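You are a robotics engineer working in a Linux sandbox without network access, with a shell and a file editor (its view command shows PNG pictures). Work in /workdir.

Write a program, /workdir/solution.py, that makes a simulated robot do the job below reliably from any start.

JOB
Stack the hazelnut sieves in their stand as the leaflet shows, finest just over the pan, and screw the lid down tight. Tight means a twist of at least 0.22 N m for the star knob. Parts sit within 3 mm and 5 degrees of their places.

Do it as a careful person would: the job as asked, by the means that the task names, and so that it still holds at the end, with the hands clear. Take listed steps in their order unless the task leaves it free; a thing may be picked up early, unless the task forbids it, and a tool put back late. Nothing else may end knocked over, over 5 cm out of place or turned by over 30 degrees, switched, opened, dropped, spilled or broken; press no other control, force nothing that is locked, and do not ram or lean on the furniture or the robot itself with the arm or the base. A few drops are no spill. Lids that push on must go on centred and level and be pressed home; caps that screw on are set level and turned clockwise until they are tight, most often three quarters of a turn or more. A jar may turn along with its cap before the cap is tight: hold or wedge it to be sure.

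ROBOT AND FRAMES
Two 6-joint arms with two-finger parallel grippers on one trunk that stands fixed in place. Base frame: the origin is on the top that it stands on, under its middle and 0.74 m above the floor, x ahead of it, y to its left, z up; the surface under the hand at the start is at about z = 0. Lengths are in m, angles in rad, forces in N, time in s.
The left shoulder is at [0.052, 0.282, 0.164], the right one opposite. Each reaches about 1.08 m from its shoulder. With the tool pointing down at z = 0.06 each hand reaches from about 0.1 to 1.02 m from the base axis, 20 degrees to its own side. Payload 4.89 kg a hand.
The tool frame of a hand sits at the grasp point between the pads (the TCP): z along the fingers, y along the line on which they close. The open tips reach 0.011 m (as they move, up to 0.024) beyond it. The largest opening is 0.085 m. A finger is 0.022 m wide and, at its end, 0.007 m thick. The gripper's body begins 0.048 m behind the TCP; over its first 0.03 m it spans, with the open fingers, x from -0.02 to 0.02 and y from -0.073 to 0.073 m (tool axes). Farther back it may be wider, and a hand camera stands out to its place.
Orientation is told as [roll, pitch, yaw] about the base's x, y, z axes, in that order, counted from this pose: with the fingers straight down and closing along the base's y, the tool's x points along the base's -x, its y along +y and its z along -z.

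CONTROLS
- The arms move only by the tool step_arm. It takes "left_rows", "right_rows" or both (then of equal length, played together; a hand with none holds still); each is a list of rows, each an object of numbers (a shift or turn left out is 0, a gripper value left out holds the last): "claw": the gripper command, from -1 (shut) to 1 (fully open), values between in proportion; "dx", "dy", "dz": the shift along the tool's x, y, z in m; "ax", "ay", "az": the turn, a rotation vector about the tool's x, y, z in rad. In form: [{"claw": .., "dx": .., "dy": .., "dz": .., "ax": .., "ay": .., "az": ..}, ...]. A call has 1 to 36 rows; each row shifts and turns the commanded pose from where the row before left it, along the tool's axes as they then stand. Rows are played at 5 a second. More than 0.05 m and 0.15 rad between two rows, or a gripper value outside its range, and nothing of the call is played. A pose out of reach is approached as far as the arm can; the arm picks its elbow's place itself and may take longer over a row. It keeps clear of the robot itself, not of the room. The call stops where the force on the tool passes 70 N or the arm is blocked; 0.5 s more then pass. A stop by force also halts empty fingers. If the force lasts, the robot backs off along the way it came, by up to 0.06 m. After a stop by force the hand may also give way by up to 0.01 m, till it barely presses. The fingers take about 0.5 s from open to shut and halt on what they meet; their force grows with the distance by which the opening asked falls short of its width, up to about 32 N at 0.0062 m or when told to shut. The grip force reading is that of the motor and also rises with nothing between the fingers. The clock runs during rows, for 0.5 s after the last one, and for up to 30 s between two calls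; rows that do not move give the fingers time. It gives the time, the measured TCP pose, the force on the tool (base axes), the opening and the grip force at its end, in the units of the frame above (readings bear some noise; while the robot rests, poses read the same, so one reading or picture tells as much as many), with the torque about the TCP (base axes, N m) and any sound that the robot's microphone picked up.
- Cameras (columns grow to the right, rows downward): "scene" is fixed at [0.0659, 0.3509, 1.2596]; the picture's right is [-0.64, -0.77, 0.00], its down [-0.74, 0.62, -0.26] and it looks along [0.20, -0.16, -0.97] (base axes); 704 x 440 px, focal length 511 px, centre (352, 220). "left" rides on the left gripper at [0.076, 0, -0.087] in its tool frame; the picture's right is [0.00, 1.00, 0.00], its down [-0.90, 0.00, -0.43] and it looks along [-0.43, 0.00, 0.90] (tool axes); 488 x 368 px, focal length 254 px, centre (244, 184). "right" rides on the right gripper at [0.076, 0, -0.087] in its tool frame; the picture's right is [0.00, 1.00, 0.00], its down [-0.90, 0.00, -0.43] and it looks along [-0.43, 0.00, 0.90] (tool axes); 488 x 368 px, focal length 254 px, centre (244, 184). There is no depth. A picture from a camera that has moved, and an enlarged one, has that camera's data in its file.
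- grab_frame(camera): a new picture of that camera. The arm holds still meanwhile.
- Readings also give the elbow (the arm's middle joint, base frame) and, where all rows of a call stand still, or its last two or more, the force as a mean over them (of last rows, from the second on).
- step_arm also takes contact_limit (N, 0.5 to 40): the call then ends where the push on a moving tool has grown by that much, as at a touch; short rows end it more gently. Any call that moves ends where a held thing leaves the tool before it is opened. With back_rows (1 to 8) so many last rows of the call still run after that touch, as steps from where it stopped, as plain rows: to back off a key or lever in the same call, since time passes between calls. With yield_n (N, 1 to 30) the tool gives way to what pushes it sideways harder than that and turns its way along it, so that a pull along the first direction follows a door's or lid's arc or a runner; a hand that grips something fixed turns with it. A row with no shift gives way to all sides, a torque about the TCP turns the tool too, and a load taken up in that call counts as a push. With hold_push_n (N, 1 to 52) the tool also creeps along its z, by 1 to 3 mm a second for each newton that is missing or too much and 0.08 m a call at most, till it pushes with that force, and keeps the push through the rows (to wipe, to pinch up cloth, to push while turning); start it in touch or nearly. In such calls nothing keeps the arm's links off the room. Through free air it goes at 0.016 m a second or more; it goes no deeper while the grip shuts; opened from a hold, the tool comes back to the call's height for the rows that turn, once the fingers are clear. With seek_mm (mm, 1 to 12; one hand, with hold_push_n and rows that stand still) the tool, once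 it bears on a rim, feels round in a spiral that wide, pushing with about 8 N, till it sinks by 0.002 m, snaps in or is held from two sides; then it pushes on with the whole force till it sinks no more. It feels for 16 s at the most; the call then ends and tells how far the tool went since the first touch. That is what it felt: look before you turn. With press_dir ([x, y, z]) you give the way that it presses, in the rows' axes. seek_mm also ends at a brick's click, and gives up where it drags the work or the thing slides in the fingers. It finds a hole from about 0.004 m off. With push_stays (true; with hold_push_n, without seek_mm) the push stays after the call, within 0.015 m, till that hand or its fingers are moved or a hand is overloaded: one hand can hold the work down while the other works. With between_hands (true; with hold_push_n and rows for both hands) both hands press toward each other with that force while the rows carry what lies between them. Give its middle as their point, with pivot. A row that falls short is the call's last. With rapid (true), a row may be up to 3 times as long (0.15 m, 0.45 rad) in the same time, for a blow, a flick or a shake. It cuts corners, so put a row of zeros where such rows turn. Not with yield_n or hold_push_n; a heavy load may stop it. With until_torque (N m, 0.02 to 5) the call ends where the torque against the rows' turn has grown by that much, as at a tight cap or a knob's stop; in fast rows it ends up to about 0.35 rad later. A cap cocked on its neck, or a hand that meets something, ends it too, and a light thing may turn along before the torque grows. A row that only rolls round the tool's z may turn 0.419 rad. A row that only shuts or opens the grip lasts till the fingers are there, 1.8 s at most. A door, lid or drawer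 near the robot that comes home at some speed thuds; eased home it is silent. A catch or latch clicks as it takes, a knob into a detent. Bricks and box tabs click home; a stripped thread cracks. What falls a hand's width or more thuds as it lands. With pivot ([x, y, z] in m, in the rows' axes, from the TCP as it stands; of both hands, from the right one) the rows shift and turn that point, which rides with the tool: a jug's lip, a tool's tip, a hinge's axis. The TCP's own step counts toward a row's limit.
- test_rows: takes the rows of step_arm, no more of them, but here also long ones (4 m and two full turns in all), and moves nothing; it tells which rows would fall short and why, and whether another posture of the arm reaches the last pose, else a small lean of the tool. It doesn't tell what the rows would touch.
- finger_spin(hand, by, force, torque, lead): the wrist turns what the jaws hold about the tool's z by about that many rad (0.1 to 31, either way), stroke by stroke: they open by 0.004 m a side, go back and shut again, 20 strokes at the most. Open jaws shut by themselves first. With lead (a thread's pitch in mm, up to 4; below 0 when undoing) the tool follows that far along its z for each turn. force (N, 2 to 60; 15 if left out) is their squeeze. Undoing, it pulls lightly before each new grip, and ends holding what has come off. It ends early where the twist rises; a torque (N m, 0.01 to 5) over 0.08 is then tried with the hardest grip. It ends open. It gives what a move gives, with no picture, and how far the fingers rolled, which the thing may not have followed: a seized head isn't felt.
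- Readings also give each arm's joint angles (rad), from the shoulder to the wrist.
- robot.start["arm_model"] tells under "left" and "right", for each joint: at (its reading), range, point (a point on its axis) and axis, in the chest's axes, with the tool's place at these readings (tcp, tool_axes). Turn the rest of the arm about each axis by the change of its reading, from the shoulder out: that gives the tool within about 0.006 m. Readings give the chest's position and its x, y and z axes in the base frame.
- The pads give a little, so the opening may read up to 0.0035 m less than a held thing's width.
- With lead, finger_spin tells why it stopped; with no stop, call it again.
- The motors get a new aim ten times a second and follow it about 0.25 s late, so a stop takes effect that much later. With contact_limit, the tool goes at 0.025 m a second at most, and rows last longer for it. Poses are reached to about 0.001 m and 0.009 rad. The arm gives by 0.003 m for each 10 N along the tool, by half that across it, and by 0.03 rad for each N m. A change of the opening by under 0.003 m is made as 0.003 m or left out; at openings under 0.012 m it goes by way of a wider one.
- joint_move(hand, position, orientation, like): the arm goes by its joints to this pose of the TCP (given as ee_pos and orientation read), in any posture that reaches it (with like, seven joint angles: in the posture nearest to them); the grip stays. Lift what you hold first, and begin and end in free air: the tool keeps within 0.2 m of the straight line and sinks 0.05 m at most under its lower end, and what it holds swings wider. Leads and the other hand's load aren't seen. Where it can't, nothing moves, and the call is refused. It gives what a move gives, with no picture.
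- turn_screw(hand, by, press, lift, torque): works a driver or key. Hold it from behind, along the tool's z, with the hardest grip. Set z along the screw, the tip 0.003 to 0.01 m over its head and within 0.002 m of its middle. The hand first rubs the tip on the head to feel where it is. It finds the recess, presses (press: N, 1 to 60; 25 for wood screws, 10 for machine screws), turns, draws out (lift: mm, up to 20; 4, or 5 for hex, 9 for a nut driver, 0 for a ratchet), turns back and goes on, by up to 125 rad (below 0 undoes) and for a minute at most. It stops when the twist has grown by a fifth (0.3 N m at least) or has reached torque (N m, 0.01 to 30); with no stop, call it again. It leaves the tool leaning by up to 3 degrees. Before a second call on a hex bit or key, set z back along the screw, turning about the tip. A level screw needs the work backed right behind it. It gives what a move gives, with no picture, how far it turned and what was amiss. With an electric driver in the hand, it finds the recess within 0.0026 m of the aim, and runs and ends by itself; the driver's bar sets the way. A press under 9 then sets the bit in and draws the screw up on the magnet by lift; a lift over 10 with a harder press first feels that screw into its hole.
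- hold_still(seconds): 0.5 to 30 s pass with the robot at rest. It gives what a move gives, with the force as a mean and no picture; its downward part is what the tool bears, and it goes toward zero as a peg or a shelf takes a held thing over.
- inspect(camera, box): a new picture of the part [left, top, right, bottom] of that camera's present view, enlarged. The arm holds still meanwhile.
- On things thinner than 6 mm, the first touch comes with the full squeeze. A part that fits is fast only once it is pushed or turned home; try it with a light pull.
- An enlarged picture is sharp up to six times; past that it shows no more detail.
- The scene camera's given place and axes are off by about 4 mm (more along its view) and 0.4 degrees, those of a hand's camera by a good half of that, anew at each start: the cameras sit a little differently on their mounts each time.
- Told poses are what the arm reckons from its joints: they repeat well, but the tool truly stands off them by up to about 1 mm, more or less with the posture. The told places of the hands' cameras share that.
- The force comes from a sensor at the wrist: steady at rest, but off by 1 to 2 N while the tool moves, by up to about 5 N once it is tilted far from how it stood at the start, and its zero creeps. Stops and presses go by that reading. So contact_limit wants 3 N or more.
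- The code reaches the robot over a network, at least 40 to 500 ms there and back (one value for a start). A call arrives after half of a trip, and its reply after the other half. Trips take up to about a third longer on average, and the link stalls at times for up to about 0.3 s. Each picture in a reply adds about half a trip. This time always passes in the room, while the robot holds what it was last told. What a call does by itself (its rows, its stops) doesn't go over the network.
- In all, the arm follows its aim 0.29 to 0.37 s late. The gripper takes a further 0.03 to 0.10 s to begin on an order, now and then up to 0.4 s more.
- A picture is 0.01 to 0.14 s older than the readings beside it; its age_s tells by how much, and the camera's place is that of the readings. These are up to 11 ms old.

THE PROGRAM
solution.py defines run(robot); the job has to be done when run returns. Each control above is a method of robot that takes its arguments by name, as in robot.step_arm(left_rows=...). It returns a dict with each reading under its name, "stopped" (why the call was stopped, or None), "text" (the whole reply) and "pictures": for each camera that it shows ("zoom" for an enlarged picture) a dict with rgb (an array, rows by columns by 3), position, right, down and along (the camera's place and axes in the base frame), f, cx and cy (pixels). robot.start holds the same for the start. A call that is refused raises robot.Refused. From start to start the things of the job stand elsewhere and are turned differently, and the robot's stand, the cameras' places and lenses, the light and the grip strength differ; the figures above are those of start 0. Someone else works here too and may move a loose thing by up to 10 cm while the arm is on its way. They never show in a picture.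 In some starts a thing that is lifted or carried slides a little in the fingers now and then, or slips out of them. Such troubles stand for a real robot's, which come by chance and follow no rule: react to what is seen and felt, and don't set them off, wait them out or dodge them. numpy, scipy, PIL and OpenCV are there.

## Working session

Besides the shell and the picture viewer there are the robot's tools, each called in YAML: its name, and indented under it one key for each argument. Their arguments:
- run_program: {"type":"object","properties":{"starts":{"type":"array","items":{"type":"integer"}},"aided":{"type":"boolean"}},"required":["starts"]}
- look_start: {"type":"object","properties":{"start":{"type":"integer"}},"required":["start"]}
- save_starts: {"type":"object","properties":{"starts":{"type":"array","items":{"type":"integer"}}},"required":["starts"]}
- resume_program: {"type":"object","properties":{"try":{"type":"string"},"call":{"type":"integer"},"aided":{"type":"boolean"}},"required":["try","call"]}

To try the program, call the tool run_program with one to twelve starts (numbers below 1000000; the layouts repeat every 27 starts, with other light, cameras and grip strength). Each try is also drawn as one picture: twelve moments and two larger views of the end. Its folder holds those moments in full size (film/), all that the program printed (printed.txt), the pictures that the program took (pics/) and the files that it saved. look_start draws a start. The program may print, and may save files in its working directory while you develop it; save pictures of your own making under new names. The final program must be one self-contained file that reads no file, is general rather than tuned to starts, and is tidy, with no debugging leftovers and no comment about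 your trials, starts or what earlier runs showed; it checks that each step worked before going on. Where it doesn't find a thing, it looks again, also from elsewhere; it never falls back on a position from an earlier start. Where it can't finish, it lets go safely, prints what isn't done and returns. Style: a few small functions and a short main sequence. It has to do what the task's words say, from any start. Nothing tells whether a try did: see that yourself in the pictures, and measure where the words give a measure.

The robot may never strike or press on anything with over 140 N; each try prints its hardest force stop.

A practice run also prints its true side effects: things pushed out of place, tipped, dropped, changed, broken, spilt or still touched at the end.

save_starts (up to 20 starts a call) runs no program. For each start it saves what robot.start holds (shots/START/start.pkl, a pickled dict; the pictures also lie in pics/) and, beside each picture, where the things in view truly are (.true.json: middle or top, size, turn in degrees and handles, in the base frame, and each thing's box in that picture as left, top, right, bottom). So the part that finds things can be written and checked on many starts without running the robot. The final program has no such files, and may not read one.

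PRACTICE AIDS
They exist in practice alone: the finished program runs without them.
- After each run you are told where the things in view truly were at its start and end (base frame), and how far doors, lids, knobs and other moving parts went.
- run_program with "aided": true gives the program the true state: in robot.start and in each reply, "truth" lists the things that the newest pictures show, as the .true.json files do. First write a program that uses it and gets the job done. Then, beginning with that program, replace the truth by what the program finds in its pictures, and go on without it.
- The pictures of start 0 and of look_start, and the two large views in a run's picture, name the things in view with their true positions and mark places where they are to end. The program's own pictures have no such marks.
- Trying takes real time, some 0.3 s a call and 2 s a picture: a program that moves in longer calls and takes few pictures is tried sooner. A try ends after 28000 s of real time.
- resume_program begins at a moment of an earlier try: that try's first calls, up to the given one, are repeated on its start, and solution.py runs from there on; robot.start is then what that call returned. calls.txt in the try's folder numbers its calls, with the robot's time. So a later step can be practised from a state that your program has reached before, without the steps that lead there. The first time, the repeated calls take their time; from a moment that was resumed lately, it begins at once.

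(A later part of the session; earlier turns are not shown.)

View /workdir/dev/o.png

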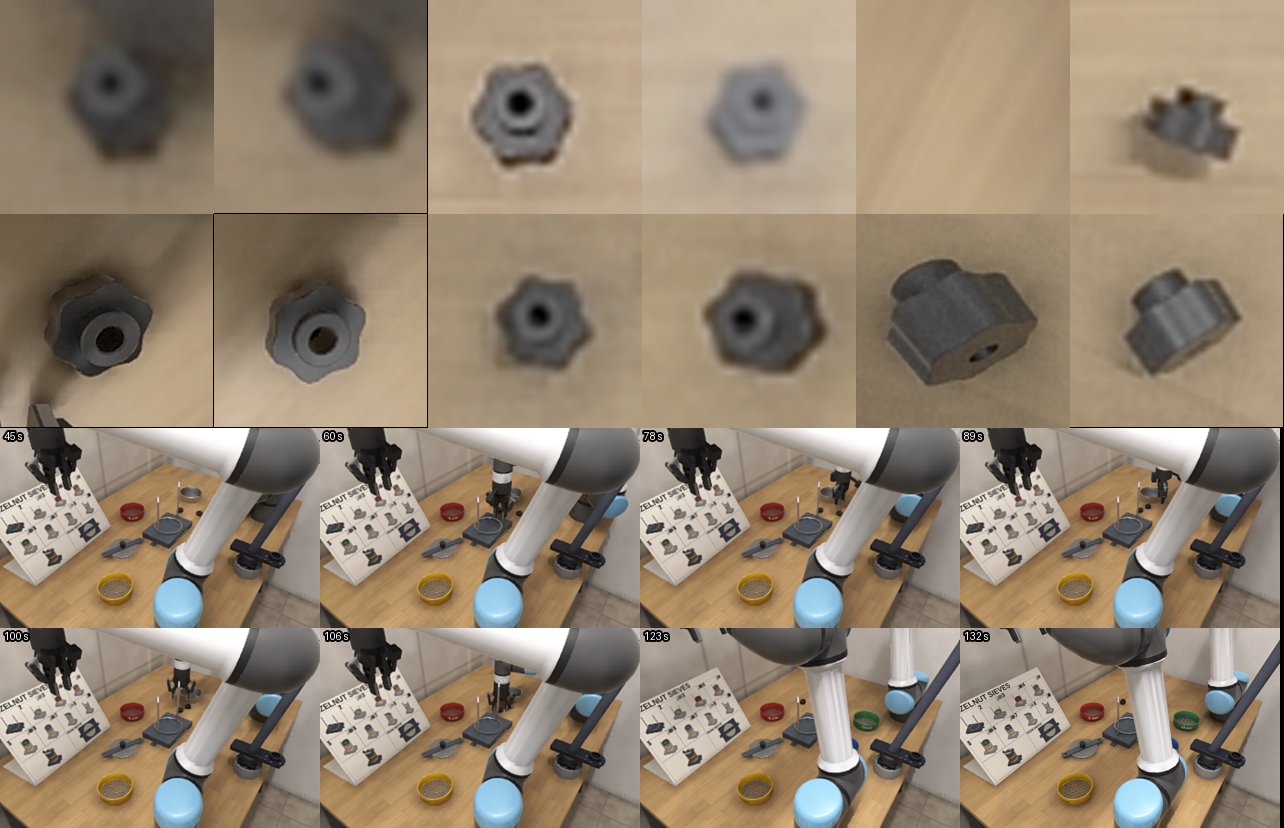

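```bash
cd /workdir; ls src dev runs; wc -l src/*.py; cat src/00_head.py src/10_geometry.py src/20_parts.py src/30_vision.py
```

```text
dev:
arm0.py
b.sh
ba.pkl
ba.py
ba2.py
col.py
kin.py
lay.py
layouts.json
lib.py
log.py
m0.png
m1.png
m2.png
main_dims.py
main_drop.py
main_test.py
mm.py
mont.py
o.png
o2.png
sf.py
t.py
t1.py
t10.py
t11.py
t12.py
t13.py
t14.py
t2.py
t3.py
t4.py
t5.py
t6.py
t7.py
t8.py
t9.py
u.py
x0.py
x1.py

runs:
002_start1
004_start1
005_start1
006_start1
007_start1
008_start1
009_start1
010_start1
011_start1
012_start1
013_start1
014_start1
015_start1
016_start1
017_start3
018_start27
018_start28
018_start29
018_start30
018_start31
018_start32
018_start33
018_start34
018_start35
018_start36
018_start37
018_start38
019_start39
019_start40
019_start41
019_start43
019_start49
019_start53
020_start42
021_start44
021_start45
021_start46
021_start47
021_start48
022_start55
023_start56
023_start57
023_start58
023_start60
023_start63
023_start67
024_start60
025_start60
026_start55
026_start59
026_start61
026_start62

src:
00_head.py
10_geometry.py
20_parts.py
30_vision.py
40_arm.py
50_cell.py
60_survey.py
70_handling.py
80_main.py
   15 src/00_head.py
   77 src/10_geometry.py
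   52 src/20_parts.py
  164 src/30_vision.py
  150 src/40_arm.py
  126 src/50_cell.py
   74 src/60_survey.py
  143 src/70_handling.py
   51 src/80_main.py
  852 total
"""Stacks the hazelnut sieves in their stand and screws the lid down with the two star knobs."""
import itertools

import cv2
import numpy as np
from scipy.optimize import differential_evolution, least_squares
from scipy.spatial.transform import Rotation

TURN = 2 * np.pi


class Trouble(Exception):
    """A step that did not work out."""


# ---------------------------------------------------------------- geometry
# A pose is [x, y, z, roll, pitch, yaw]. A hand's frame has its origin at the TCP, y along the
# jaws and z up the gripper; a part's frame has its origin in the middle of its foot.

def pose(x=0., y=0., z=0., roll=0., pitch=0., yaw=0.):
    return np.array([x, y, z, roll, pitch, yaw], float)


def axes(at):
    return Rotation.from_euler('xyz', at[..., 3:]).as_matrix()


def carry(at, points):
    """Points given in the frame of a pose (or of each of several poses), in the outer frame."""
    return np.asarray(points, float) @ np.swapaxes(axes(at), -1, -2) + at[..., None, :3]


def wrapped(angle):
    return (angle + np.pi) % TURN - np.pi


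def unwound(at, yaw):
    """The same pose, with its yaw as near to the given one as whole turns bring it."""
    return np.r_[at[:5], yaw + wrapped(at[5] - yaw)]


def chain(a, b):
    angles = Rotation.from_matrix(axes(a) @ axes(b)).as_euler('xyz')
    return unwound(np.r_[carry(a, [b[:3]])[0], angles], a[5] + b[5])


def inverse(a):
    angles = Rotation.from_matrix(axes(a).T).as_euler('xyz')
    return unwound(np.r_[-a[:3] @ axes(a), angles], -a[5])


def raised(at, height):
    return at + pose(z=height)


def backed(at, length):
    """The pose (or each of several) moved along its own z."""
    return np.concatenate([at[..., :3] + length * axes(at)[..., 2], at[..., 3:]], -1)


def tilt(at):
    return np.arccos(np.clip(axes(at)[2, 2], -1, 1))


def apart(a, b):
    return np.hypot(a[0] - b[0], a[1] - b[1])


def distance(poses, at):
    """How unlike poses are, with 0.1 m counted as much as a radian."""
    return np.linalg.norm((poses - at) * (10, 10, 10, 1, 1, 1), axis=-1)


def between(waypoints, step=0.045, turn=0.14):
    """Poses along the straight legs between waypoints, at most one step apart."""
    poses = [waypoints[0]]
    for a, b in zip(waypoints, waypoints[1:]):
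        count = max(np.linalg.norm(b[:3] - a[:3]) / step, np.linalg.norm(b[3:] - a[3:]) / turn)
        poses += list(np.linspace(a, b, int(count) + 2)[1:])
    return np.array(poses)


def circle(radius, z=0., count=72):
    angles = np.arange(count) * TURN / count
    return np.c_[radius * np.cos(angles), radius * np.sin(angles), np.full(count, z)]


def rectangle(half_x, half_y, z):
    corners = [pose(a * half_x, b * half_y, z) for a, b in ((1, 1), (-1, 1), (-1, -1), (1, -1), (1, 1))]
    return between(corners, step=0.005)[:-1, :3]


# ---------------------------------------------------------------- the parts

RINGS = ('pan', 'red', 'yellow', 'green', 'blue')    # the leaflet's order, from the bottom up
LOOSE = RINGS[1:] + ('lid', 'pan', 'knob')           # from the easiest to tell to the hardest
PLATE_TOP, NESTING, ROD_OFFSET, ROD_TOP = 0.030, 0.032, 0.078, 0.224
LID_SEAT = PLATE_TOP + len(RINGS) * NESTING
KNOB_SEAT = LID_SEAT + 0.016
THREAD_START, THREAD_PITCH = KNOB_SEAT + 0.0075, 0.00125
TIGHT = 0.35                                         # N m; the job asks for at least 0.22


class Shape:
    """A kind of part: its bulk as discs (x, y, radius), its sharp edges as loops, the tube (radii
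    and heights) that may hide them, and where (radius, height) the pads take it."""

    def __init__(self, discs, height, loops, tube, symmetry, grip=(0., 0.), width=0., opening=0.):
        self.discs, self.height, self.tube, self.symmetry = np.array(discs), height, tube, symmetry
        self.grip, self.width, self.opening = grip, width, opening
        self.points = np.concatenate(loops)
        self.runs = np.concatenate([np.roll(loop, -1, 0) - np.roll(loop, 1, 0) for loop in loops])

    def edges(self, eye):
        """The points on its edges that show to an eye, followed by points just ahead of those."""
        ways = (eye - self.points) / np.linalg.norm(eye - self.points, axis=1, keepdims=True)
        x, y, z = (self.points + np.arange(0.002, 0.13, 0.001)[:, None, None] * ways).T
        inner, outer, bottom, top = self.tube
        shown = ~((np.hypot(x, y) > inner) & (np.hypot(x, y) < outer) & (z > bottom) & (z < top)).any(1)
        return np.r_[self.points[shown], (self.points + 0.05 * self.runs)[shown]]


def star(z):
    lobes = 0.0154 + 0.0012 * np.cos(np.arange(48) * 6 * TURN / 48)
    return circle(1., count=48) * lobes[:, None] + (0, 0, z)


RING = Shape([(0, 0, 0.06)], 0.04,
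             [circle(0.06, 0.0395), circle(0.0575, 0.0403), circle(0.06, 0.008, 48),
              circle(0.057, 0.01, 36), circle(0.054, 0.0095, 36), circle(0.054, 0.0035, 48)],
             tube=(0.058, 0.0598, 0.008, 0.039), symmetry=0, grip=(0.0585, 0.023), width=0.004, opening=0.03)
LID = Shape([(0, 0, 0.06), (0, 0.075, 0.02), (0, -0.075, 0.02)], 0.038,
            [circle(0.0598, 0.0105), rectangle(0.013, 0.0918, 0.016), circle(0.012, 0.0375, 16)]
            + [circle(0.0047, 0.016, 16) + (0, y, 0) for y in (ROD_OFFSET, -ROD_OFFSET)],
            tube=(0., 0.0115, 0.016, 0.037), symmetry=2, grip=(0., 0.031), width=0.024, opening=0.05)
KNOB = Shape([(0, 0, 0.017)], 0.02, [star(0.02), star(0.008), circle(0.004, 0.02, 32)],
             tube=(0., 0.015, 0.008, 0.0195), symmetry=6, grip=(0., 0.015), width=0.03, opening=0.055)
STAND = Shape([(x, y, 0.036) for x in (-0.042, 0, 0.042) for y in (-0.07, -0.024, 0.024, 0.07)]
              + [(0, -0.105, 0.018), (0, 0.105, 0.018)], 0.038,
              [circle(0.0568, 0.038, 120), circle(0.064, 0.038, 120), rectangle(0.0705, 0.0993, 0.029)],
              tube=(0.0575, 0.0635, PLATE_TOP, 0.0375), symmetry=2)
SHAPES = dict(dict.fromkeys(RINGS, RING), lid=LID, knob=KNOB, stand=STAND)


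# ---------------------------------------------------------------- seeing

CELL = 0.004
GRID = np.mgrid[-0.08:0.95:CELL, -0.95:1.05:CELL].transpose(1, 2, 0)


def above(value, limit, width=0.1):
    return np.clip(0.5 + (value - limit) / width, 0, 1)


def colour_layers(rgb):
    """How much each pixel looks like each material, judged against the wood of the bench."""
    red, green, blue = np.log(cv2.GaussianBlur(rgb, (0, 0), 0.6) + 8).transpose(2, 0, 1)
    warm, sallow = red - green, green - blue
    wood = (warm > 0.1) & (warm < 0.4) & (sallow > 0.18) & (sallow < 0.6) & (green > 3.9)
    if wood.any():
        warm, sallow = warm - np.median(warm[wood]), sallow - np.median(sallow[wood])
    layers = {'red': above(warm, 0.22),
              'yellow': above(sallow, 0.22) * above(warm, -0.15),
              'green': above(-warm, 0.3) * above(sallow, -0.2),
              'blue': above(-sallow, 0.45, 0.06) * above(-warm, 0.22)}
    plain = 1 - np.max(list(layers.values()), 0)
    wooden = above(warm + sallow, -0.26)
    return dict(layers, bench=plain * wooden, grey=plain * (1 - wooden), plain=plain)


def edge_layers(rgb):
    """The structure tensor (xx, 2xy, yy) of the picture at twice its size."""
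    large = cv2.resize(cv2.GaussianBlur(rgb, (0, 0), 0.7), None, fx=2, fy=2,
                       interpolation=cv2.INTER_CUBIC)
    level = cv2.GaussianBlur(large.mean(2), (0, 0), 16)[..., None] + 20
    dy, dx = np.gradient(large, axis=(0, 1)) / level
    return np.dstack([(dx * dx).sum(2), 2 * (dx * dy).sum(2), (dy * dy).sum(2)])


def sample(layer, spots):
    return cv2.remap(layer, spots.astype(np.float32), None, cv2.INTER_LINEAR)


class Picture:
    """A picture of a hand's camera. `mount` is how far that camera sits off its told place."""

    def __init__(self, shot, hand, opening, mount):
        rgb = shot['rgb'].astype(np.float32)
        self.mount, self.place = mount, np.array(shot['position'])
        self.axes = np.array([shot['right'], shot['down'], shot['along']]).T
        self.focus, self.middle = shot['f'], np.array([shot['cx'], shot['cy']]) - 0.5
        self.colours, self.edges = colour_layers(rgb), edge_layers(rgb)
        self.free = np.ones(rgb.shape[:2], np.float32)    # 0 where the gripper hides the room
        jaw = opening / 2
        finger = (-0.013, 0.013), (jaw - 0.001, jaw + 0.017), (jaw / 4 - 0.025, 0.04)
        link = (-0.02, 0.02), (jaw, jaw + 0.04), (0.024, 0.05)
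        palm = (-0.03, 0.02), (0., 0.08), (0.058, 0.06)
        for box, side in itertools.product((finger, link, palm), (1, -1)):
            corners = self.pixels(carry(hand, np.array(list(itertools.product(*box))) * (1, side, 1)))
            cv2.fillConvexPoly(self.free, cv2.convexHull(corners.round().astype(np.int32)), 0)

    def pixels(self, points, mount=None):
        seen = carry(self.mount if mount is None else mount, (points - self.place) @ self.axes)
        return self.middle + self.focus * seen[..., :2] / np.maximum(seen[..., 2:], 1e-3)

    def from_above(self, z):
        """The colour layers laid out on GRID at height z, and where the picture shows that plane."""
        spots = self.pixels(np.dstack([GRID, np.full(GRID.shape[:2], z)]))
        seen = sample(self.free, spots)
        return {colour: seen * sample(layer, spots) for colour, layer in self.colours.items()}, seen

    def on_edges(self, outlines):
        """How sharp an edge lies under each piece of these outlines, and which are in view."""
        spots, ahead = np.split(self.pixels(outlines), 2, axis=1)
        tx, ty = (ahead - spots).transpose(2, 0, 1)
        xx, xy, yy = sample(self.edges, 2 * spots + 0.5).transpose(2, 0, 1)
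        across = abs(xx * ty * ty - xy * tx * ty + yy * tx * tx) / (tx * tx + ty * ty + 1e-9)
        step = np.sqrt(across) * (across / (xx + yy + 1e-9)) ** 2
        seen = sample(self.free, spots)
        return seen * step / (step + 0.05), seen


def marks(name, yaw):
    """What a part looks like from above: areas, each with the colour that it should have."""
    u, v = np.mgrid[-36:37, -36:37] * CELL
    x, y = abs(u * np.cos(yaw) + v * np.sin(yaw)), abs(v * np.cos(yaw) - u * np.sin(yaw))
    r = np.hypot(u, v)

    def band(inner, outer):
        return (r >= inner) & (r < outer)

    if name == 'knob':
        return [('grey', band(0, 0.014)), ('bench', band(0.024, 0.03))]
    if name == 'pan':
        return [('grey', band(0, 0.04)), ('grey', band(0.05, 0.058)), ('bench', band(0.066, 0.076))]
    if name == 'lid':
        return [('grey', band(0, 0.056)), ('grey', (x < 0.01) & (y > 0.066) & (y < 0.088)),
                ('bench', band(0.067, 0.078) & (x > 0.024))]
    if name == 'stand':
        edge = np.maximum(x - 0.07, y - 0.098)
        return [('grey', edge < -0.02), ('grey', (edge > -0.014) & (edge < -0.003)),
                ('bench', (edge > 0.006) & (edge < 0.022))]
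    return [(name, band(0.052, 0.062)), ('plain', band(0, 0.025))]


def likeness(layers, seen, areas):
    """For each cell of GRID: the least share of its colour that any of the areas has there."""
    shares = []
    for colour, area in areas:
        kernel = (area / area.sum()).astype(np.float32)
        found, shown = (cv2.filter2D(layer, -1, kernel, borderType=cv2.BORDER_CONSTANT)
                        for layer in (layers[colour], seen))
        shares.append(found / np.maximum(shown, 0.85))
    return np.min(shares, 0)


def sightings(picture, name):
    """Where the picture seems to show that part standing on the bench, as (likeness, pose)."""
    layers, seen = picture.from_above({'lid': 0.014, 'knob': 0.014, 'stand': 0.028}.get(name, 0.036))
    yaws = np.arange(-6, 6) * np.pi / 12 if SHAPES[name].symmetry == 2 else [0.]
    maps = np.array([likeness(layers, seen, marks(name, yaw)) for yaw in yaws])
    best, found = maps.max(0), []
    while best.max() > (0.45 if name in RINGS[1:] else 0.6):
        cell = np.unravel_index(best.argmax(), best.shape)
        found.append((best[cell], pose(*GRID[cell], yaw=yaws[maps[:, cell[0], cell[1]].argmax()])))
        best[np.linalg.norm(GRID - GRID[cell], axis=2) < 1.5 * SHAPES[name].discs[0, 2]] = 0
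    return found


def fit(picture, name, guess, play, pivot=None):
    """The pose near the guess at which the part's edges lie best on those of the picture, and how
    well they do (0 to 1). `play` is how far it may be shifted and turned about the pivot."""
    pivot = guess if pivot is None else pivot
    local = chain(inverse(pivot), guess)
    shown = SHAPES[name].edges(carry(inverse(guess), [picture.place])[0])
    edges, free = carry(local, shown), play > 0

    def changes(values):
        full = np.zeros((values.shape[1], 6))
        full[:, free] = values.T * play[free]
        return full

    def misfit(values):
        sharpness, _ = picture.on_edges(carry(pivot, carry(changes(values), edges)))
        return 0.04 * abs(values).sum(0) - sharpness.mean(1)

    best = differential_evolution(misfit, [(-1, 1)] * free.sum(), strategy='rand1bin', popsize=20,
                                  mutation=(0.3, 0.8), recombination=0.9, maxiter=200, tol=0.001,
                                  polish=False, vectorized=True, updating='deferred', seed=1)
    found = chain(chain(pivot, changes(best.x[:, None])[0]), local)
    sharpness, seen = picture.on_edges(carry(found, shown)[None])
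    return found, sharpness.sum() / max(seen.sum(), 0.4 * seen.size)


def calibrate(pictures, stands):
    """The camera's mount and the stand's pose that explain where each picture shows the stand."""
    points = STAND.points[::8]
    spots = [picture.pixels(carry(stand, points)) for picture, stand in zip(pictures, stands)]

    def misfit(values):
        stand = carry(pose(*values[6:8], yaw=values[8]), points)
        errors = [picture.pixels(stand, values[:6]) - seen for picture, seen in zip(pictures, spots)]
        return np.r_[np.ravel(errors), values[:3] / 0.002, values[3:6] / 0.004]

    values = least_squares(misfit, np.r_[np.zeros(6), stands[0][[0, 1, 5]]]).x
    return values[:6], pose(*values[6:8], yaw=values[8])
```

```bash
cd /workdir; cat src/40_arm.py src/50_cell.py
```

```text
# ---------------------------------------------------------------- the arms

TO_TOOL = (-1, 1, -1)    # from the axes of a hand's frame to those that the robot's rows use


def beads(*links):
    """Balls [x, y, z, radius] strung along links given as (starts, ends, radius, count)."""
    strings = []
    for starts, ends, radius, count in links:
        centres = np.linspace(starts, ends, count, axis=1)
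        strings.append(np.dstack([centres, np.full(centres.shape[:2], radius)]))
    return np.concatenate(strings, 1)


def gap(these, those):
    """The least distance between two sets of balls, for each pose."""
    spans = np.linalg.norm(these[:, :, None, :3] - those[:, None, :, :3], axis=-1)
    return (spans - these[:, :, None, 3] - those[:, None, :, 3]).min((1, 2))


def rows_along(poses):
    """The rows of step_arm that lead a hand from each pose to the next."""
    rows = []
    for start, end in zip(poses, poses[1:]):
        shift = chain(inverse(start), end)
        values = np.r_[shift[:3] * TO_TOOL, Rotation.from_matrix(axes(shift)).as_rotvec() * TO_TOOL]
        rows.append(dict(zip(('dx', 'dy', 'dz', 'ax', 'ay', 'az'), values.tolist())))
    return rows


def claw(opening):
    return float(np.clip(2 * opening / 0.085 - 1, -1, 1))


class Arm:
    """One arm: where it is, what it holds, and the calls that move it."""

    def __init__(self, robot, name):
        self.robot, self.name, self.side = robot, name, 1 if name == 'left' else -1
        self.shoulder = np.add(robot.start['chest position'], robot.start['arm_model'][name]['point'][0])
        self.mount = pose()    # how far the camera sits off its told place
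        self.stand = None      # the stand's pose as this hand measures it
        self.load = None       # the name of what it holds
        self.gripped = None    # the pose of that in the hand's frame when it was gripped
        self.held = None       # the same as it was last seen
        self.origin = None     # and the hand's pose when it took it
        self.read(robot.start)

    def read(self, reply):
        joints = reply[f'{self.name}_joint angles']
        told = np.r_[reply[f'{self.name}_ee_pos'], reply[f'{self.name}_orientation']]
        self.aim = self.pose = unwound(told, self.side * (joints[6] - joints[0]))
        self.opening = reply[f'{self.name}_opening']
        return reply

    def call(self, control, **arguments):
        try:
            reply = self.read(control(**arguments))
        except self.robot.Refused as refusal:
            raise Trouble(f'the {self.name} arm refused: {refusal}') from refusal
        if self.load and self.opening < SHAPES[self.load].width / 3:
            self.load = None
            raise Trouble('it has slipped out of the fingers')
        return reply

    def play(self, rows, **options):
        return self.call(self.robot.step_arm, **{f'{self.name}_rows': rows}, **options)

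    def reaches(self, *waypoints):
        """Whether the robot could take this hand through the waypoints. Nothing moves."""
        rows = rows_along(between([self.aim, *waypoints], step=1., turn=0.5))
        try:
            reply = self.robot.test_rows(**{f'{self.name}_rows': rows})
        except self.robot.Refused:
            return False
        return f'{self.name} hand would fall short' not in reply

    def move(self, *waypoints, step=0.045, opening=None, **options):
        """Goes through the waypoints. Returns why the move was stopped, or None."""
        poses = between([self.aim, *waypoints], step)
        rows = rows_along(poses)
        if opening is not None:
            rows[0]['claw'] = claw(opening)
        for first in range(0, len(rows), 36):
            stopped = self.play(rows[first:first + 36], **options)['stopped']
            if stopped:
                return stopped
        miss = self.pose - poses[-1]
        if np.linalg.norm(miss[:3]) > 0.008 or np.linalg.norm(miss[3:]) > 0.04:
            return 'it fell short'
        self.aim = poses[-1] + 0.3 * miss    # the motors keep their aim, not the pose that was reached
        return None

    def go(self, *waypoints, **options):
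        stopped = self.move(*waypoints, **options)
        if stopped:
            raise Trouble(f'the {self.name} arm did not arrive: {stopped}')

    def grip(self, opening):
        aim = self.aim
        self.play([{'claw': claw(opening)}])
        self.aim = aim

    def press(self, force, **options):
        """Pushes straight down with that force."""
        down = -axes(self.pose)[2] * TO_TOOL
        self.play([{'dz': 0.}] * 8, hold_push_n=force, press_dir=down.tolist(), **options)

    def look(self):
        shot = self.robot.grab_frame(camera=self.name)['pictures'][self.name]
        return Picture(shot, self.pose, self.opening, self.mount)

    def heading(self, poses):
        out = poses[:, :3] + 0.242 * axes(poses)[:, :, 2] - self.shoulder
        span = np.hypot(out[:, 0], out[:, 1])
        return np.arctan2(out[:, 1], out[:, 0]) + self.side * np.arcsin(np.minimum(0.134 / span, 1)), span

    def limbs(self, poses, opening, loaded=True):
        """For each pose of the hand: trunk, forearm, wrist and tip as balls, and the reach to spare."""
        heading, span = self.heading(poses)
        up, ahead = axes(poses)[:, :, 2], np.c_[np.cos(heading), np.sin(heading), 0 * heading]
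        inward, shoulder = self.side * np.cross(ahead, (0, 0, 1)), self.shoulder + 0 * ahead
        across = self.side * np.cross(up, inward)
        neck = poses[:, :3] + 0.242 * up
        bend = neck - 0.1 * across / np.linalg.norm(across, axis=1, keepdims=True)
        forward, rise = ((bend - shoulder) * ahead).sum(1), bend[:, 2] - self.shoulder[2]
        reach = np.hypot(forward, rise)
        slope = np.arctan2(rise, forward) + np.arccos(np.minimum((0.027 + reach ** 2) / (0.85 * reach), 1))
        elbow = shoulder + 0.425 * (ahead * np.cos(slope)[:, None] + np.outer(np.sin(slope), (0, 0, 1)))
        trunk = beads((shoulder - (0, 0, 0.16), shoulder + (0, 0, 0.02), 0.064, 6),
                      (shoulder + 0.04 * inward, shoulder + 0.158 * inward, 0.06, 4),
                      (shoulder + 0.138 * inward, elbow + 0.138 * inward, 0.05, 10))
        forearm = beads((elbow + 0.027 * inward, elbow + 0.147 * inward, 0.055, 4),
                        (elbow, bend - 0.127 * inward, 0.04, 10))
        wrist = beads((bend - 0.147 * inward, bend, 0.04, 5), (bend, neck, 0.04, 3),
                      (neck, poses[:, :3] + 0.085 * up, 0.04, 6))
        tip = [(-0.076, 0, 0.097, 0.028)]
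        for side in (1, -1):
            tip += [(0, side * (opening / 2 + 0.002), z, 0.012) for z in (-0.01, 0.005, 0.02)]
            tip += [(0, side * (opening / 4 + 0.03), 0.055, 0.022)]
        if self.load and loaded:
            for x, y, radius in SHAPES[self.load].discs:
                rim = circle(max(radius - 0.015, 0), 0.015, 12 if radius > 0.02 else 1) + (x, y, 0)
                tip += [(*point, 0.02) for point in carry(self.held, rim)]
        tip = np.array(tip)
        tip = np.dstack([carry(poses, tip[:, :3]), np.tile(tip[:, 3], (len(poses), 1))])
        spare = np.min([0.82 - reach, span - 0.145, 0.2 * (3.0 - abs(poses[:, 5] - heading))], 0)
        return trunk, forearm, wrist, tip, spare


# ---------------------------------------------------------------- the workplace

TRAVEL = 0.30       # height at which a hand carries things over the rods
HOVER = 0.07        # height over a grip from which a hand takes its last look
ROOMY = 0.03        # clearance beyond which more is of no use
NARROW = 0.004      # clearance that is too little
MAST = beads((np.array([[0., 0., 0.]]), np.array([[0., 0., 0.05]]), 0.055, 2),
             (np.array([[-0.1, 0., 0.085]]), np.array([[0.05, 0., 0.085]]), 0.035, 6),
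             (np.array([[0.02, 0., 0.1]]), np.array([[-0.2, 0., 0.9]]), 0.03, 24))


def crowding(clearance):
    """What it costs to pass that near to something."""
    return (np.maximum(ROOMY - clearance, 0) / 0.01) ** 2 + 100 * (clearance < NARROW)


class Cell:
    """The robot and what is known of the things around it."""

    def __init__(self, robot):
        self.robot, self.arms = robot, [Arm(robot, 'left'), Arm(robot, 'right')]
        self.stand = None
        self.stack_top = PLATE_TOP
        self.missing = dict(dict.fromkeys(LOOSE, 1), knob=2)    # how many of each are not yet in place
        self.loose = {name: [] for name in LOOSE}               # where those were last seen
        self.leaflet = np.empty((0, 4))
        self.walls = None                                       # ahead, right and left
        self.choice, self.shunned = pose(), []                  # hand poses: the last, and those that failed

    def other(self, arm):
        return self.arms[arm is self.arms[0]]

    def posts(self, spared=None):
        """All that stands on the bench but the spared thing, as upright cylinders [x, y, radius, top]."""
        posts = list(self.leaflet)
        things = [(name, at) for name in LOOSE for at in self.loose[name] if at is not spared]
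        if self.stand is not None:
            rods = carry(self.stand, [(0, ROD_OFFSET, 0), (0, -ROD_OFFSET, 0)])
            posts += [(x, y, 0.004, ROD_TOP) for x, y, _ in rods]
            if self.stand is not spared:
                things.append(('stand', self.stand))
                posts.append((*self.stand[:2], 0.061, self.stack_top))
        for name, at in things:
            discs = SHAPES[name].discs
            centres = carry(at, discs * (1, 1, 0))
            posts += [(x, y, r, z + SHAPES[name].height) for (x, y, z), r in zip(centres, discs[:, 2])]
        return np.array(posts).reshape(-1, 4)

    def clearance(self, arm, poses, opening=0.085, loaded=True, spared=None, other_at=None):
        """For each pose of that hand: how near the arm and its load come to anything."""
        trunk, forearm, wrist, tip, spare = arm.limbs(poses, opening, loaded)
        other = self.other(arm)
        other_at = other.pose if other_at is None else other_at
        others = np.concatenate([*other.limbs(other_at[None], other.opening)[:4], MAST], 1)
        links = np.concatenate([trunk[:, 6:], forearm, wrist], 1)
        balls = np.concatenate([links, tip], 1)
        gaps = [spare, gap(wrist, trunk) - 0.04, gap(tip, trunk) - 0.018, gap(links, others) - 0.04,
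                gap(tip, others) - 0.018, tip[:, 0, 2] - tip[:, 0, 3]]
        posts = self.posts(spared)
        if len(posts):
            beside = np.linalg.norm(balls[:, :, None, :2] - posts[:, :2], axis=-1) - posts[:, 2]
            over = np.maximum(balls[:, :, None, 2] - posts[:, 3], 0)
            gaps.append((np.hypot(np.maximum(beside, 0), over) - balls[:, :, None, 3]).min((1, 2)))
        if self.walls is not None:
            x, y, _, radius = balls.transpose(2, 0, 1)
            ahead, right, left = self.walls
            gaps.append((np.min([ahead - x, y - right, left - y], 0) - radius).min(1))
        return np.min(gaps, 0)

    def route(self, arm, goal, opening, *onward):
        """Waypoints to the goal, straight or up, across and down, that keep best clear of
        everything and from which the arm also gets on to the onward poses; or None."""
        def lifted(at, height, out):
            away = (at[:2] - arm.shoulder[:2]) / apart(at, arm.shoulder)
            return np.r_[at[:2] + out * away, max(at[2], height), at[3:]]

        routes, rated = [[goal]], []
        outs = sorted(itertools.product((0, 0.1, 0.2), repeat=2), key=sum)
        for (first, last), height, bow in itertools.product(outs, (TRAVEL, TRAVEL + 0.08), (0, 0.12, -0.12)):
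            start, end = lifted(arm.aim, height, first), lifted(goal, height, last)
            routes.append([start, lifted((start + end) / 2, height, bow), end, goal])
        for route in routes:
            room = self.clearance(arm, between([arm.aim, *route], 0.02), max(arm.opening, opening or 0))
            if room.min() > ROOMY and arm.reaches(*route, *onward):
                return route
            if room.min() > min(NARROW, room[0] - 0.002):
                rated.append((crowding(room).sum() + 0.1 * len(room), route))
        best = [route for _, route in sorted(rated, key=lambda option: option[0])[:4]]
        return next((route for route in best if arm.reaches(*route, *onward)), None)

    def travel(self, arm, goal, opening=None):
        route = self.route(arm, goal, opening)
        if route is None:
            raise Trouble(f'no clear way for the {arm.name} arm')
        arm.go(*route, opening=opening)

    def parking(self, arm):
        return pose(0.42, self.stand[1] + arm.side * 0.45, 0.42)

    def park(self, arm):
        if np.linalg.norm((arm.pose - self.parking(arm))[:3]) > 0.02:
            self.travel(arm, self.parking(arm))

    def approach(self, arms, options, lead_in, opening, spared):
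        """Of (cost, pose) options for a hand, picks one that leaves room and is within reach, and
        brings the hand to lead_in(pose). Returns the arm and the pose."""
        rated = []
        for arm in arms:
            costs, poses = map(np.array, zip(*options))
            swing = wrapped(poses[:, 5] - arm.heading(poses)[0])
            poses[:, 5] = arm.heading(poses)[0] + swing
            room = np.min([self.clearance(arm, these, opening, False, spared, self.parking(self.other(arm)))
                           for these in (poses, lead_in(poses))], 0)
            costs += crowding(room) + 0.2 * abs(swing) + 0.2 * distance(poses, arm.pose)
            costs += 6 * np.maximum(-arm.side * poses[:, 1], 0)
            costs += sum(4 * (distance(poses, failed) < 0.6) for failed in self.shunned)
            rated += [(costs[i], arm, poses[i]) for i in np.argsort(costs)[:12] if room[i] > NARROW]
        for _, arm, self.choice in sorted(rated, key=lambda option: option[0]):
            self.park(self.other(arm))
            route = self.route(arm, lead_in(self.choice), opening, self.choice)
            if route:
                arm.go(*route, opening=None if arm.load else opening)
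                return arm, self.choice
        raise Trouble('no hand has room to get there')
```

```bash
cd /workdir; cat src/60_survey.py src/70_handling.py src/80_main.py; cat dev/log.py dev/b.sh
```

```text
# ---------------------------------------------------------------- finding things

def overlaps(cell, name, at):
    """Whether a part standing there would be inside the robot or a thing that is already known."""
    posts = [(*arm.shoulder[:2], 0.075, 1) for arm in cell.arms] + [(0, 0, 0.06, 1), *cell.posts()]
    x, y, radius, _ = np.array(posts).T
    return (np.hypot(x - at[0], y - at[1]) < radius + 0.6 * SHAPES[name].discs[0, 2]).any()


def note_parts(cell, pictures):
    """Notes afresh where the pictures show the parts that are not yet in place."""
    cell.loose = {name: [] for name in LOOSE}
    for name in (name for name in LOOSE if cell.missing[name]):
        found = [sighting for picture in pictures for sighting in sightings(picture, name)]
        votes = [sum(like ** 2 for like, near in found if apart(near, at) < 0.02) for _, at in found]
        for _, (_, at) in sorted(zip(votes, found), key=lambda vote: -vote[0] - vote[1][0]):
            if len(cell.loose[name]) < cell.missing[name] and not overlaps(cell, name, at):
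                cell.loose[name].append(at)


def note_fixtures(cell, pictures):
    """Notes the stand, the bench's ends (which may be walls) and the leaflet that stands on it."""
    found = [(*sighting, picture) for picture in pictures for sighting in sightings(picture, 'stand')]
    if not found:
        raise Trouble('the stand is not in sight')
    _, at, picture = max(found, key=lambda sighting: sighting[0])
    cell.stand = fit(picture, 'stand', at, pose(0.015, 0.015, yaw=0.25))[0]
    wood = np.max([picture.from_above(0)[0]['bench'] for picture in pictures], 0) > 0.5
    wood = cv2.morphologyEx(wood.astype(np.uint8), cv2.MORPH_OPEN, np.ones((5, 5), np.uint8))
    _, labels, stats, _ = cv2.connectedComponentsWithStats(wood)
    bench = labels == 1 + stats[1:, cv2.CC_STAT_AREA].argmax()
    xs, ys = GRID[bench.sum(1) > 40, 0, 0], GRID[0, bench.sum(0) > 40, 1]
    cell.walls = xs.max() + 0.03, ys.min() - 0.03, ys.max() + 0.03
    x, y = GRID.transpose(2, 0, 1)
    covered = ~bench & (x > 0.2) & (x < xs.max()) & (y > ys.min()) & (y < ys.max())
    large = cv2.morphologyEx(covered.astype(np.uint8), cv2.MORPH_OPEN, np.ones((31, 61), np.uint8))
    spots = GRID[::8, ::8][large[::8, ::8] > 0]
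    cell.leaflet = np.array([(x, y, 0.02, min(0.27, 0.07 + 1.4 * (x - spots[:, 0].min())))
                             for x, y in spots]).reshape(-1, 4)


def survey(cell, shift=0.):
    """Pictures of the whole bench from above, two from each hand."""
    pictures = []
    for arm in cell.arms:
        cell.travel(arm, pose(0.5 - shift, arm.side * 0.3, 0.5, pitch=0.44), opening=0.085)
        pictures.append(arm.look())
    for arm in cell.arms:
        outer = arm.aim
        cell.travel(arm, pose(0.4 + shift, arm.side * 0.06, 0.5, pitch=0.44))
        pictures.append(arm.look())
        cell.travel(arm, outer)
    return pictures


def measure_stand(cell, arm):
    """Looks at the stand from all sides, which also tells how this hand's camera is mounted."""
    cell.park(cell.other(arm))
    views = [pose(-0.02, 0, TRAVEL), pose(-0.0585, 0, 0.13, yaw=np.pi / 2), pose(-0.0585, 0, 0.13, yaw=-np.pi / 2),
             pose(0.02, 0, TRAVEL, yaw=-arm.side * 2.7)]
    pictures, stands = [], []
    for view in views:
        cell.travel(arm, chain(cell.stand, view), opening=0.03)
        picture = arm.look()
        stand, quality = fit(picture, 'stand', cell.stand, pose(0.012, 0.012, 0.008, yaw=0.05))
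        if quality > 0.4:
            pictures.append(picture)
            stands.append(stand)
    if len(pictures) < 3:
        raise Trouble(f'the {arm.name} camera does not show the stand well')
    arm.mount, arm.stand = calibrate(pictures, stands)
    cell.stand = arm.stand


# ---------------------------------------------------------------- taking and placing

BITE = 0.013    # how far beyond the TCP the shut pads bite
GAP = 0.035     # height over its seat at which a part is lined up
YAWS = np.arange(24) * TURN / 24
LEANS = np.arange(-4, 5) * 0.2
NUDGES = ((0, 0), (0, 0), (0.0015, 0), (-0.0015, 0), (0, 0.0015), (0, -0.0015))


def examine(arm, name, guess, play, pivot=None):
    """The pose of the part as a new picture shows it; it has to be near the guess."""
    picture = arm.look()
    for wider in (1, 2):
        found, quality = fit(picture, name, guess, wider * play, pivot)
        if quality > 0.42:
            return found
    raise Trouble('it is not where it was')


def check_hold(arm):
    """Measures how the part sits in the fingers, since it may have slid, and returns its pose."""
    shape = SHAPES[arm.load]
    play = pose(0.005, 0.003, 0.01, 0.1 * (shape is not KNOB), 0.2, 0.05 * shape.symmetry)
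    found = examine(arm, arm.load, chain(arm.pose, arm.gripped), play, backed(arm.pose, -BITE))
    arm.held = chain(inverse(arm.pose), found)
    return found


def grips(shape, at):
    """Ways to take a part, as (cost, pose of the hand): best upright and square to it."""
    radius, height = shape.grip
    for yaw, lean, side in itertools.product(YAWS, LEANS, {radius, -radius}):
        bite = chain(at + pose(yaw=yaw), pose(0, side, height + 0.005 * abs(np.sin(lean)), pitch=lean))
        yield 6 * abs(lean) + 2 * abs(np.sin(yaw * shape.symmetry / 2)), backed(bite, BITE)


def hover(cell, shape, at):
    """Brings the hand that suits best over the part. Returns its arm and the pose to grip from."""
    return cell.approach(cell.arms, list(grips(shape, at)), lambda hand: backed(hand, HOVER),
                         shape.opening, spared=at)


def take(cell, name):
    """Picks up a part, looking again on the way in case it has been moved. Returns the arm."""
    if not cell.loose[name]:
        raise Trouble('it is not in sight')
    shape, at = SHAPES[name], cell.loose[name][0]
    arm, hand = hover(cell, shape, at)
    at[:] = examine(arm, name, at, pose(0.03, 0.03, yaw=3.4 / shape.symmetry if shape.symmetry else 0))
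    arm, hand = hover(cell, shape, at)
    arm.go(hand, step=0.005, contact_limit=8)
    if apart(at, examine(arm, name, at, pose(0.008, 0.008))) > 0.005:
        raise Trouble('it has moved')
    arm.grip(0)
    if abs(arm.opening - shape.width) > 0.006:
        raise Trouble('the fingers missed it')
    arm.load, arm.origin = name, hand
    arm.held = arm.gripped = chain(inverse(hand), cell.loose[name].pop(0))
    arm.go(backed(hand, HOVER))
    check_hold(arm)
    return arm


def let_go(arm):
    opening, arm.load = SHAPES[arm.load].opening, None
    arm.grip(opening)
    arm.go(backed(arm.aim, HOVER) if arm.pose[2] < 0.05 else raised(arm.aim, HOVER))


def seated(shape, at, seat):
    return apart(at, seat) < 0.004 and at[2] + shape.discs[0, 2] * tilt(at) < seat[2] + 0.004


def put(cell, arm, seat):
    """Lowers the held part by touch, and lets go only once it is down on the seat."""
    def over(height, nudge):
        return chain(seat + pose(*nudge, height), inverse(arm.held))

    shape, lift = SHAPES[arm.load], ROD_TOP + 0.04 - seat[2]
    yaws = YAWS[::12] if shape is LID else YAWS
    options = [(0., chain(seat + pose(yaw=yaw), inverse(arm.held))) for yaw in yaws]
    _, hand = cell.approach([arm], options, lambda hand: raised(hand, lift), shape.opening, cell.stand)
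    seat = chain(hand, arm.held)
    if lift > 0.1:
        check_hold(arm)
    for nudge in NUDGES:
        arm.go(over(GAP, nudge))
        check_hold(arm)
        arm.go(over(GAP, nudge))
        arm.move(over(-0.006, nudge), step=0.003, contact_limit=4)
        arm.press(6)
        if seated(shape, check_hold(arm), seat):
            return let_go(arm)
    raise Trouble('it does not go down on its seat')


def put_back(cell, arm):
    """Sets the held part down where it was taken from."""
    cell.travel(arm, backed(arm.origin, HOVER))
    arm.move(backed(arm.origin, -0.01), step=0.003, contact_limit=4)
    let_go(arm)


def recover(cell):
    """After a step has failed: the hands rise, and put back what they still hold."""
    cell.shunned.append(cell.choice)
    for arm in cell.arms:
        if not arm.load:
            arm.grip(max(arm.opening, 0.02) + 0.01)
        if apart(arm.pose, cell.stand) < 0.1:
            arm.move(raised(arm.pose, max(TRAVEL - arm.pose[2], 0)))
        elif arm.pose[2] < 0.08:
            arm.move(backed(arm.pose, HOVER))
        if arm.load:
            put_back(cell, arm)


def in_place(arm, name, place):
    """Whether that hand, which is over the stand, sees the part on its seat."""
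    seat, shape = chain(arm.stand, place), SHAPES[name]
    play = pose(0.005, 0.005, 0.008, 0.08, 0.08, 0.6 * (shape is KNOB))
    found, quality = fit(arm.look(), name, seat, play)
    return quality > 0.5 and seated(shape, found, seat)


def install(cell, name, place):
    """Brings a part to its place in the stand, and starts afresh if it is moved or lost."""
    cell.stack_top = place[2]
    for attempt in range(6):
        try:
            arm = take(cell, name)
            put(cell, arm, chain(arm.stand, place))
        except Trouble as trouble:
            print(f'Trouble with the {name}: {trouble}.')
            recover(cell)
            arm, _ = hover(cell, SHAPES[name], chain(cell.stand, place))
        if in_place(arm, name, place):
            cell.missing[name] -= 1
            return
        note_parts(cell, survey(cell, 0.05 * (attempt % 3)))
    raise Trouble(f'the {name} is not in its place')


# ---------------------------------------------------------------- screwing down

def spin(arm, rod, turned, angle):
    """Turns the knob on that rod on by the angle at most. Returns how far, and whether it is tight."""
    foot = max(THREAD_START - THREAD_PITCH * turned / TURN, KNOB_SEAT + 0.001)
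    hand = chain(arm.stand, pose(0, rod, foot + KNOB.grip[1] + BITE))
    hand[5] = arm.heading(hand[None])[0][0]
    arm.go(raised(hand, 0.045), hand, opening=KNOB.opening)
    reply = arm.call(arm.robot.finger_spin, hand=arm.name, by=angle, force=15, torque=TIGHT,
                     lead=1000 * THREAD_PITCH)
    arm.grip(KNOB.opening)
    arm.go(raised(arm.aim, 0.045))
    return reply['fingers rolled'], 'twist' in (reply['stopped'] or '')


def screw_down(cell):
    """Runs the knobs down in turn, so that the lid stays level, till neither goes any further."""
    arm = min(cell.arms, key=lambda arm: apart(arm.pose, cell.stand))
    cell.travel(arm, raised(arm.stand, TRAVEL), opening=KNOB.opening)
    turned = dict.fromkeys((ROD_OFFSET, -ROD_OFFSET), 0.)
    for _ in range(16):
        done = True
        for rod in turned:
            rolled, tight = spin(arm, rod, turned[rod], float(np.clip(30 - turned[rod], 3, 15)))
            turned[rod] += rolled
            done = done and tight and rolled < 0.6
        if done:
            return
    raise Trouble('the knobs do not get tight')


# ---------------------------------------------------------------- the job

def run(robot):
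    cell = Cell(robot)
    try:
        pictures = survey(cell)
        note_fixtures(cell, pictures)
        note_parts(cell, pictures)
        for arm in cell.arms:
            measure_stand(cell, arm)
        for level, name in enumerate(RINGS + ('lid',)):
            install(cell, name, pose(z=PLATE_TOP + level * NESTING))
        for rod in (ROD_OFFSET, -ROD_OFFSET):
            install(cell, 'knob', pose(0, rod, THREAD_START))
        screw_down(cell)
        print('Done.')
    except Trouble as trouble:
        print(f'Not done: {trouble}.')
    for arm in cell.arms:
        cell.park(arm)


import builtins as _b, traceback as _tb, sys as _s, pickle as _pk
np.set_printoptions(precision=4,suppress=True,linewidth=200)
_f=open('log.txt','w'); _T=[0.]; _N=[1]; _fits=[]
def _log(*a): _b.print('%6.1f'%_T[0],*a,file=_f,flush=True)
def print(*a): _log('PRINT',*a); _b.print(*a)
_call=Arm.call
def _c(self,control,**k):
    z0=self.pose.copy(); ld=self.load
    try: r=_call(self,control,**k); _T[0]=r['time']
    except Trouble as e: _log('   LOST',ld,self.name,z0[:3],'->',self.pose[:3],len(list(k.values())[0]),e); raise
    o={a:b for a,b in k.items() if not a.endswith('rows')}
    heard=[l for l in r['text'].split('\n') if 'heard' in l]
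    if r['stopped'] or o or heard:
        _log('   ',self.name,{a:(np.round(b,2).tolist() if not isinstance(b,str) else b) for a,b in o.items()},'->',self.pose,'op %.4f'%self.opening,'F',np.round(r[self.name+'_contact_force'],1),(r['stopped'] or '')[:60],heard or '',r.get('fingers rolled',''))
    return r
Arm.call=_c
_look=Arm.look
def _l(self):
    p=_look(self); _N[0]+=1; p.n=_N[0]; p.hand=self.pose.copy(); p.opening=self.opening; p.arm=self.name; return p
Arm.look=_l
_fit=fit
def fit(picture,name,guess,play,pivot=None):
    f,q=_fit(picture,name,guess,play,pivot)
    who='<'.join([n for n in [_s._getframe(i).f_code.co_name for i in (1,2,3)] if n not in('examine','fit')][:2])
    _fits.append(dict(n=picture.n,name=name,guess=guess.copy(),play=play,pivot=pivot,found=f.copy(),q=q,hand=picture.hand,opening=picture.opening,mount=picture.mount,who=who))
    _pk.dump(_fits,open('fits.pkl','wb'))
    if name!='stand': _log('  fit#%d'%picture.n,who,name,'q %.2f'%q,f,'d',np.round((f-guess)*1000,1),'op %.4f'%picture.opening)
    return f,q
_np=note_parts
def note_parts(cell,pictures):
    _np(cell,pictures); _log('parts',{n:[a[[0,1,5]].round(3).tolist() for a in v] for n,v in cell.loose.items() if v})
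_ms=measure_stand
def measure_stand(cell,arm):
    _ms(cell,arm); _log('calib',arm.name,arm.mount,arm.stand[[0,1,5]])
_ch=Cell.approach
def _cho(self,*a,**k):
    arm,at=_ch(self,*a,**k); _log('approach',arm.name,at); return arm,at
Cell.approach=_cho
_re=Arm.reaches
def _rea(self,*w):
    ok=_re(self,*w)
    if not ok: _log('   unreachable',self.name,len(w),w[-1])
    return ok
Arm.reaches=_rea
_run=run
def run(robot):
    try: _run(robot)
    except Exception: _log(_tb.format_exc()); _b.print('CRASH, see log')
    _log('END')
cd /workdir; cat src/*.py dev/log.py > solution.py; python3 -m py_compile solution.py && echo built
```

```bash
cd /workdir; sh dev/b.sh; nproc
```

```text
built
2
```

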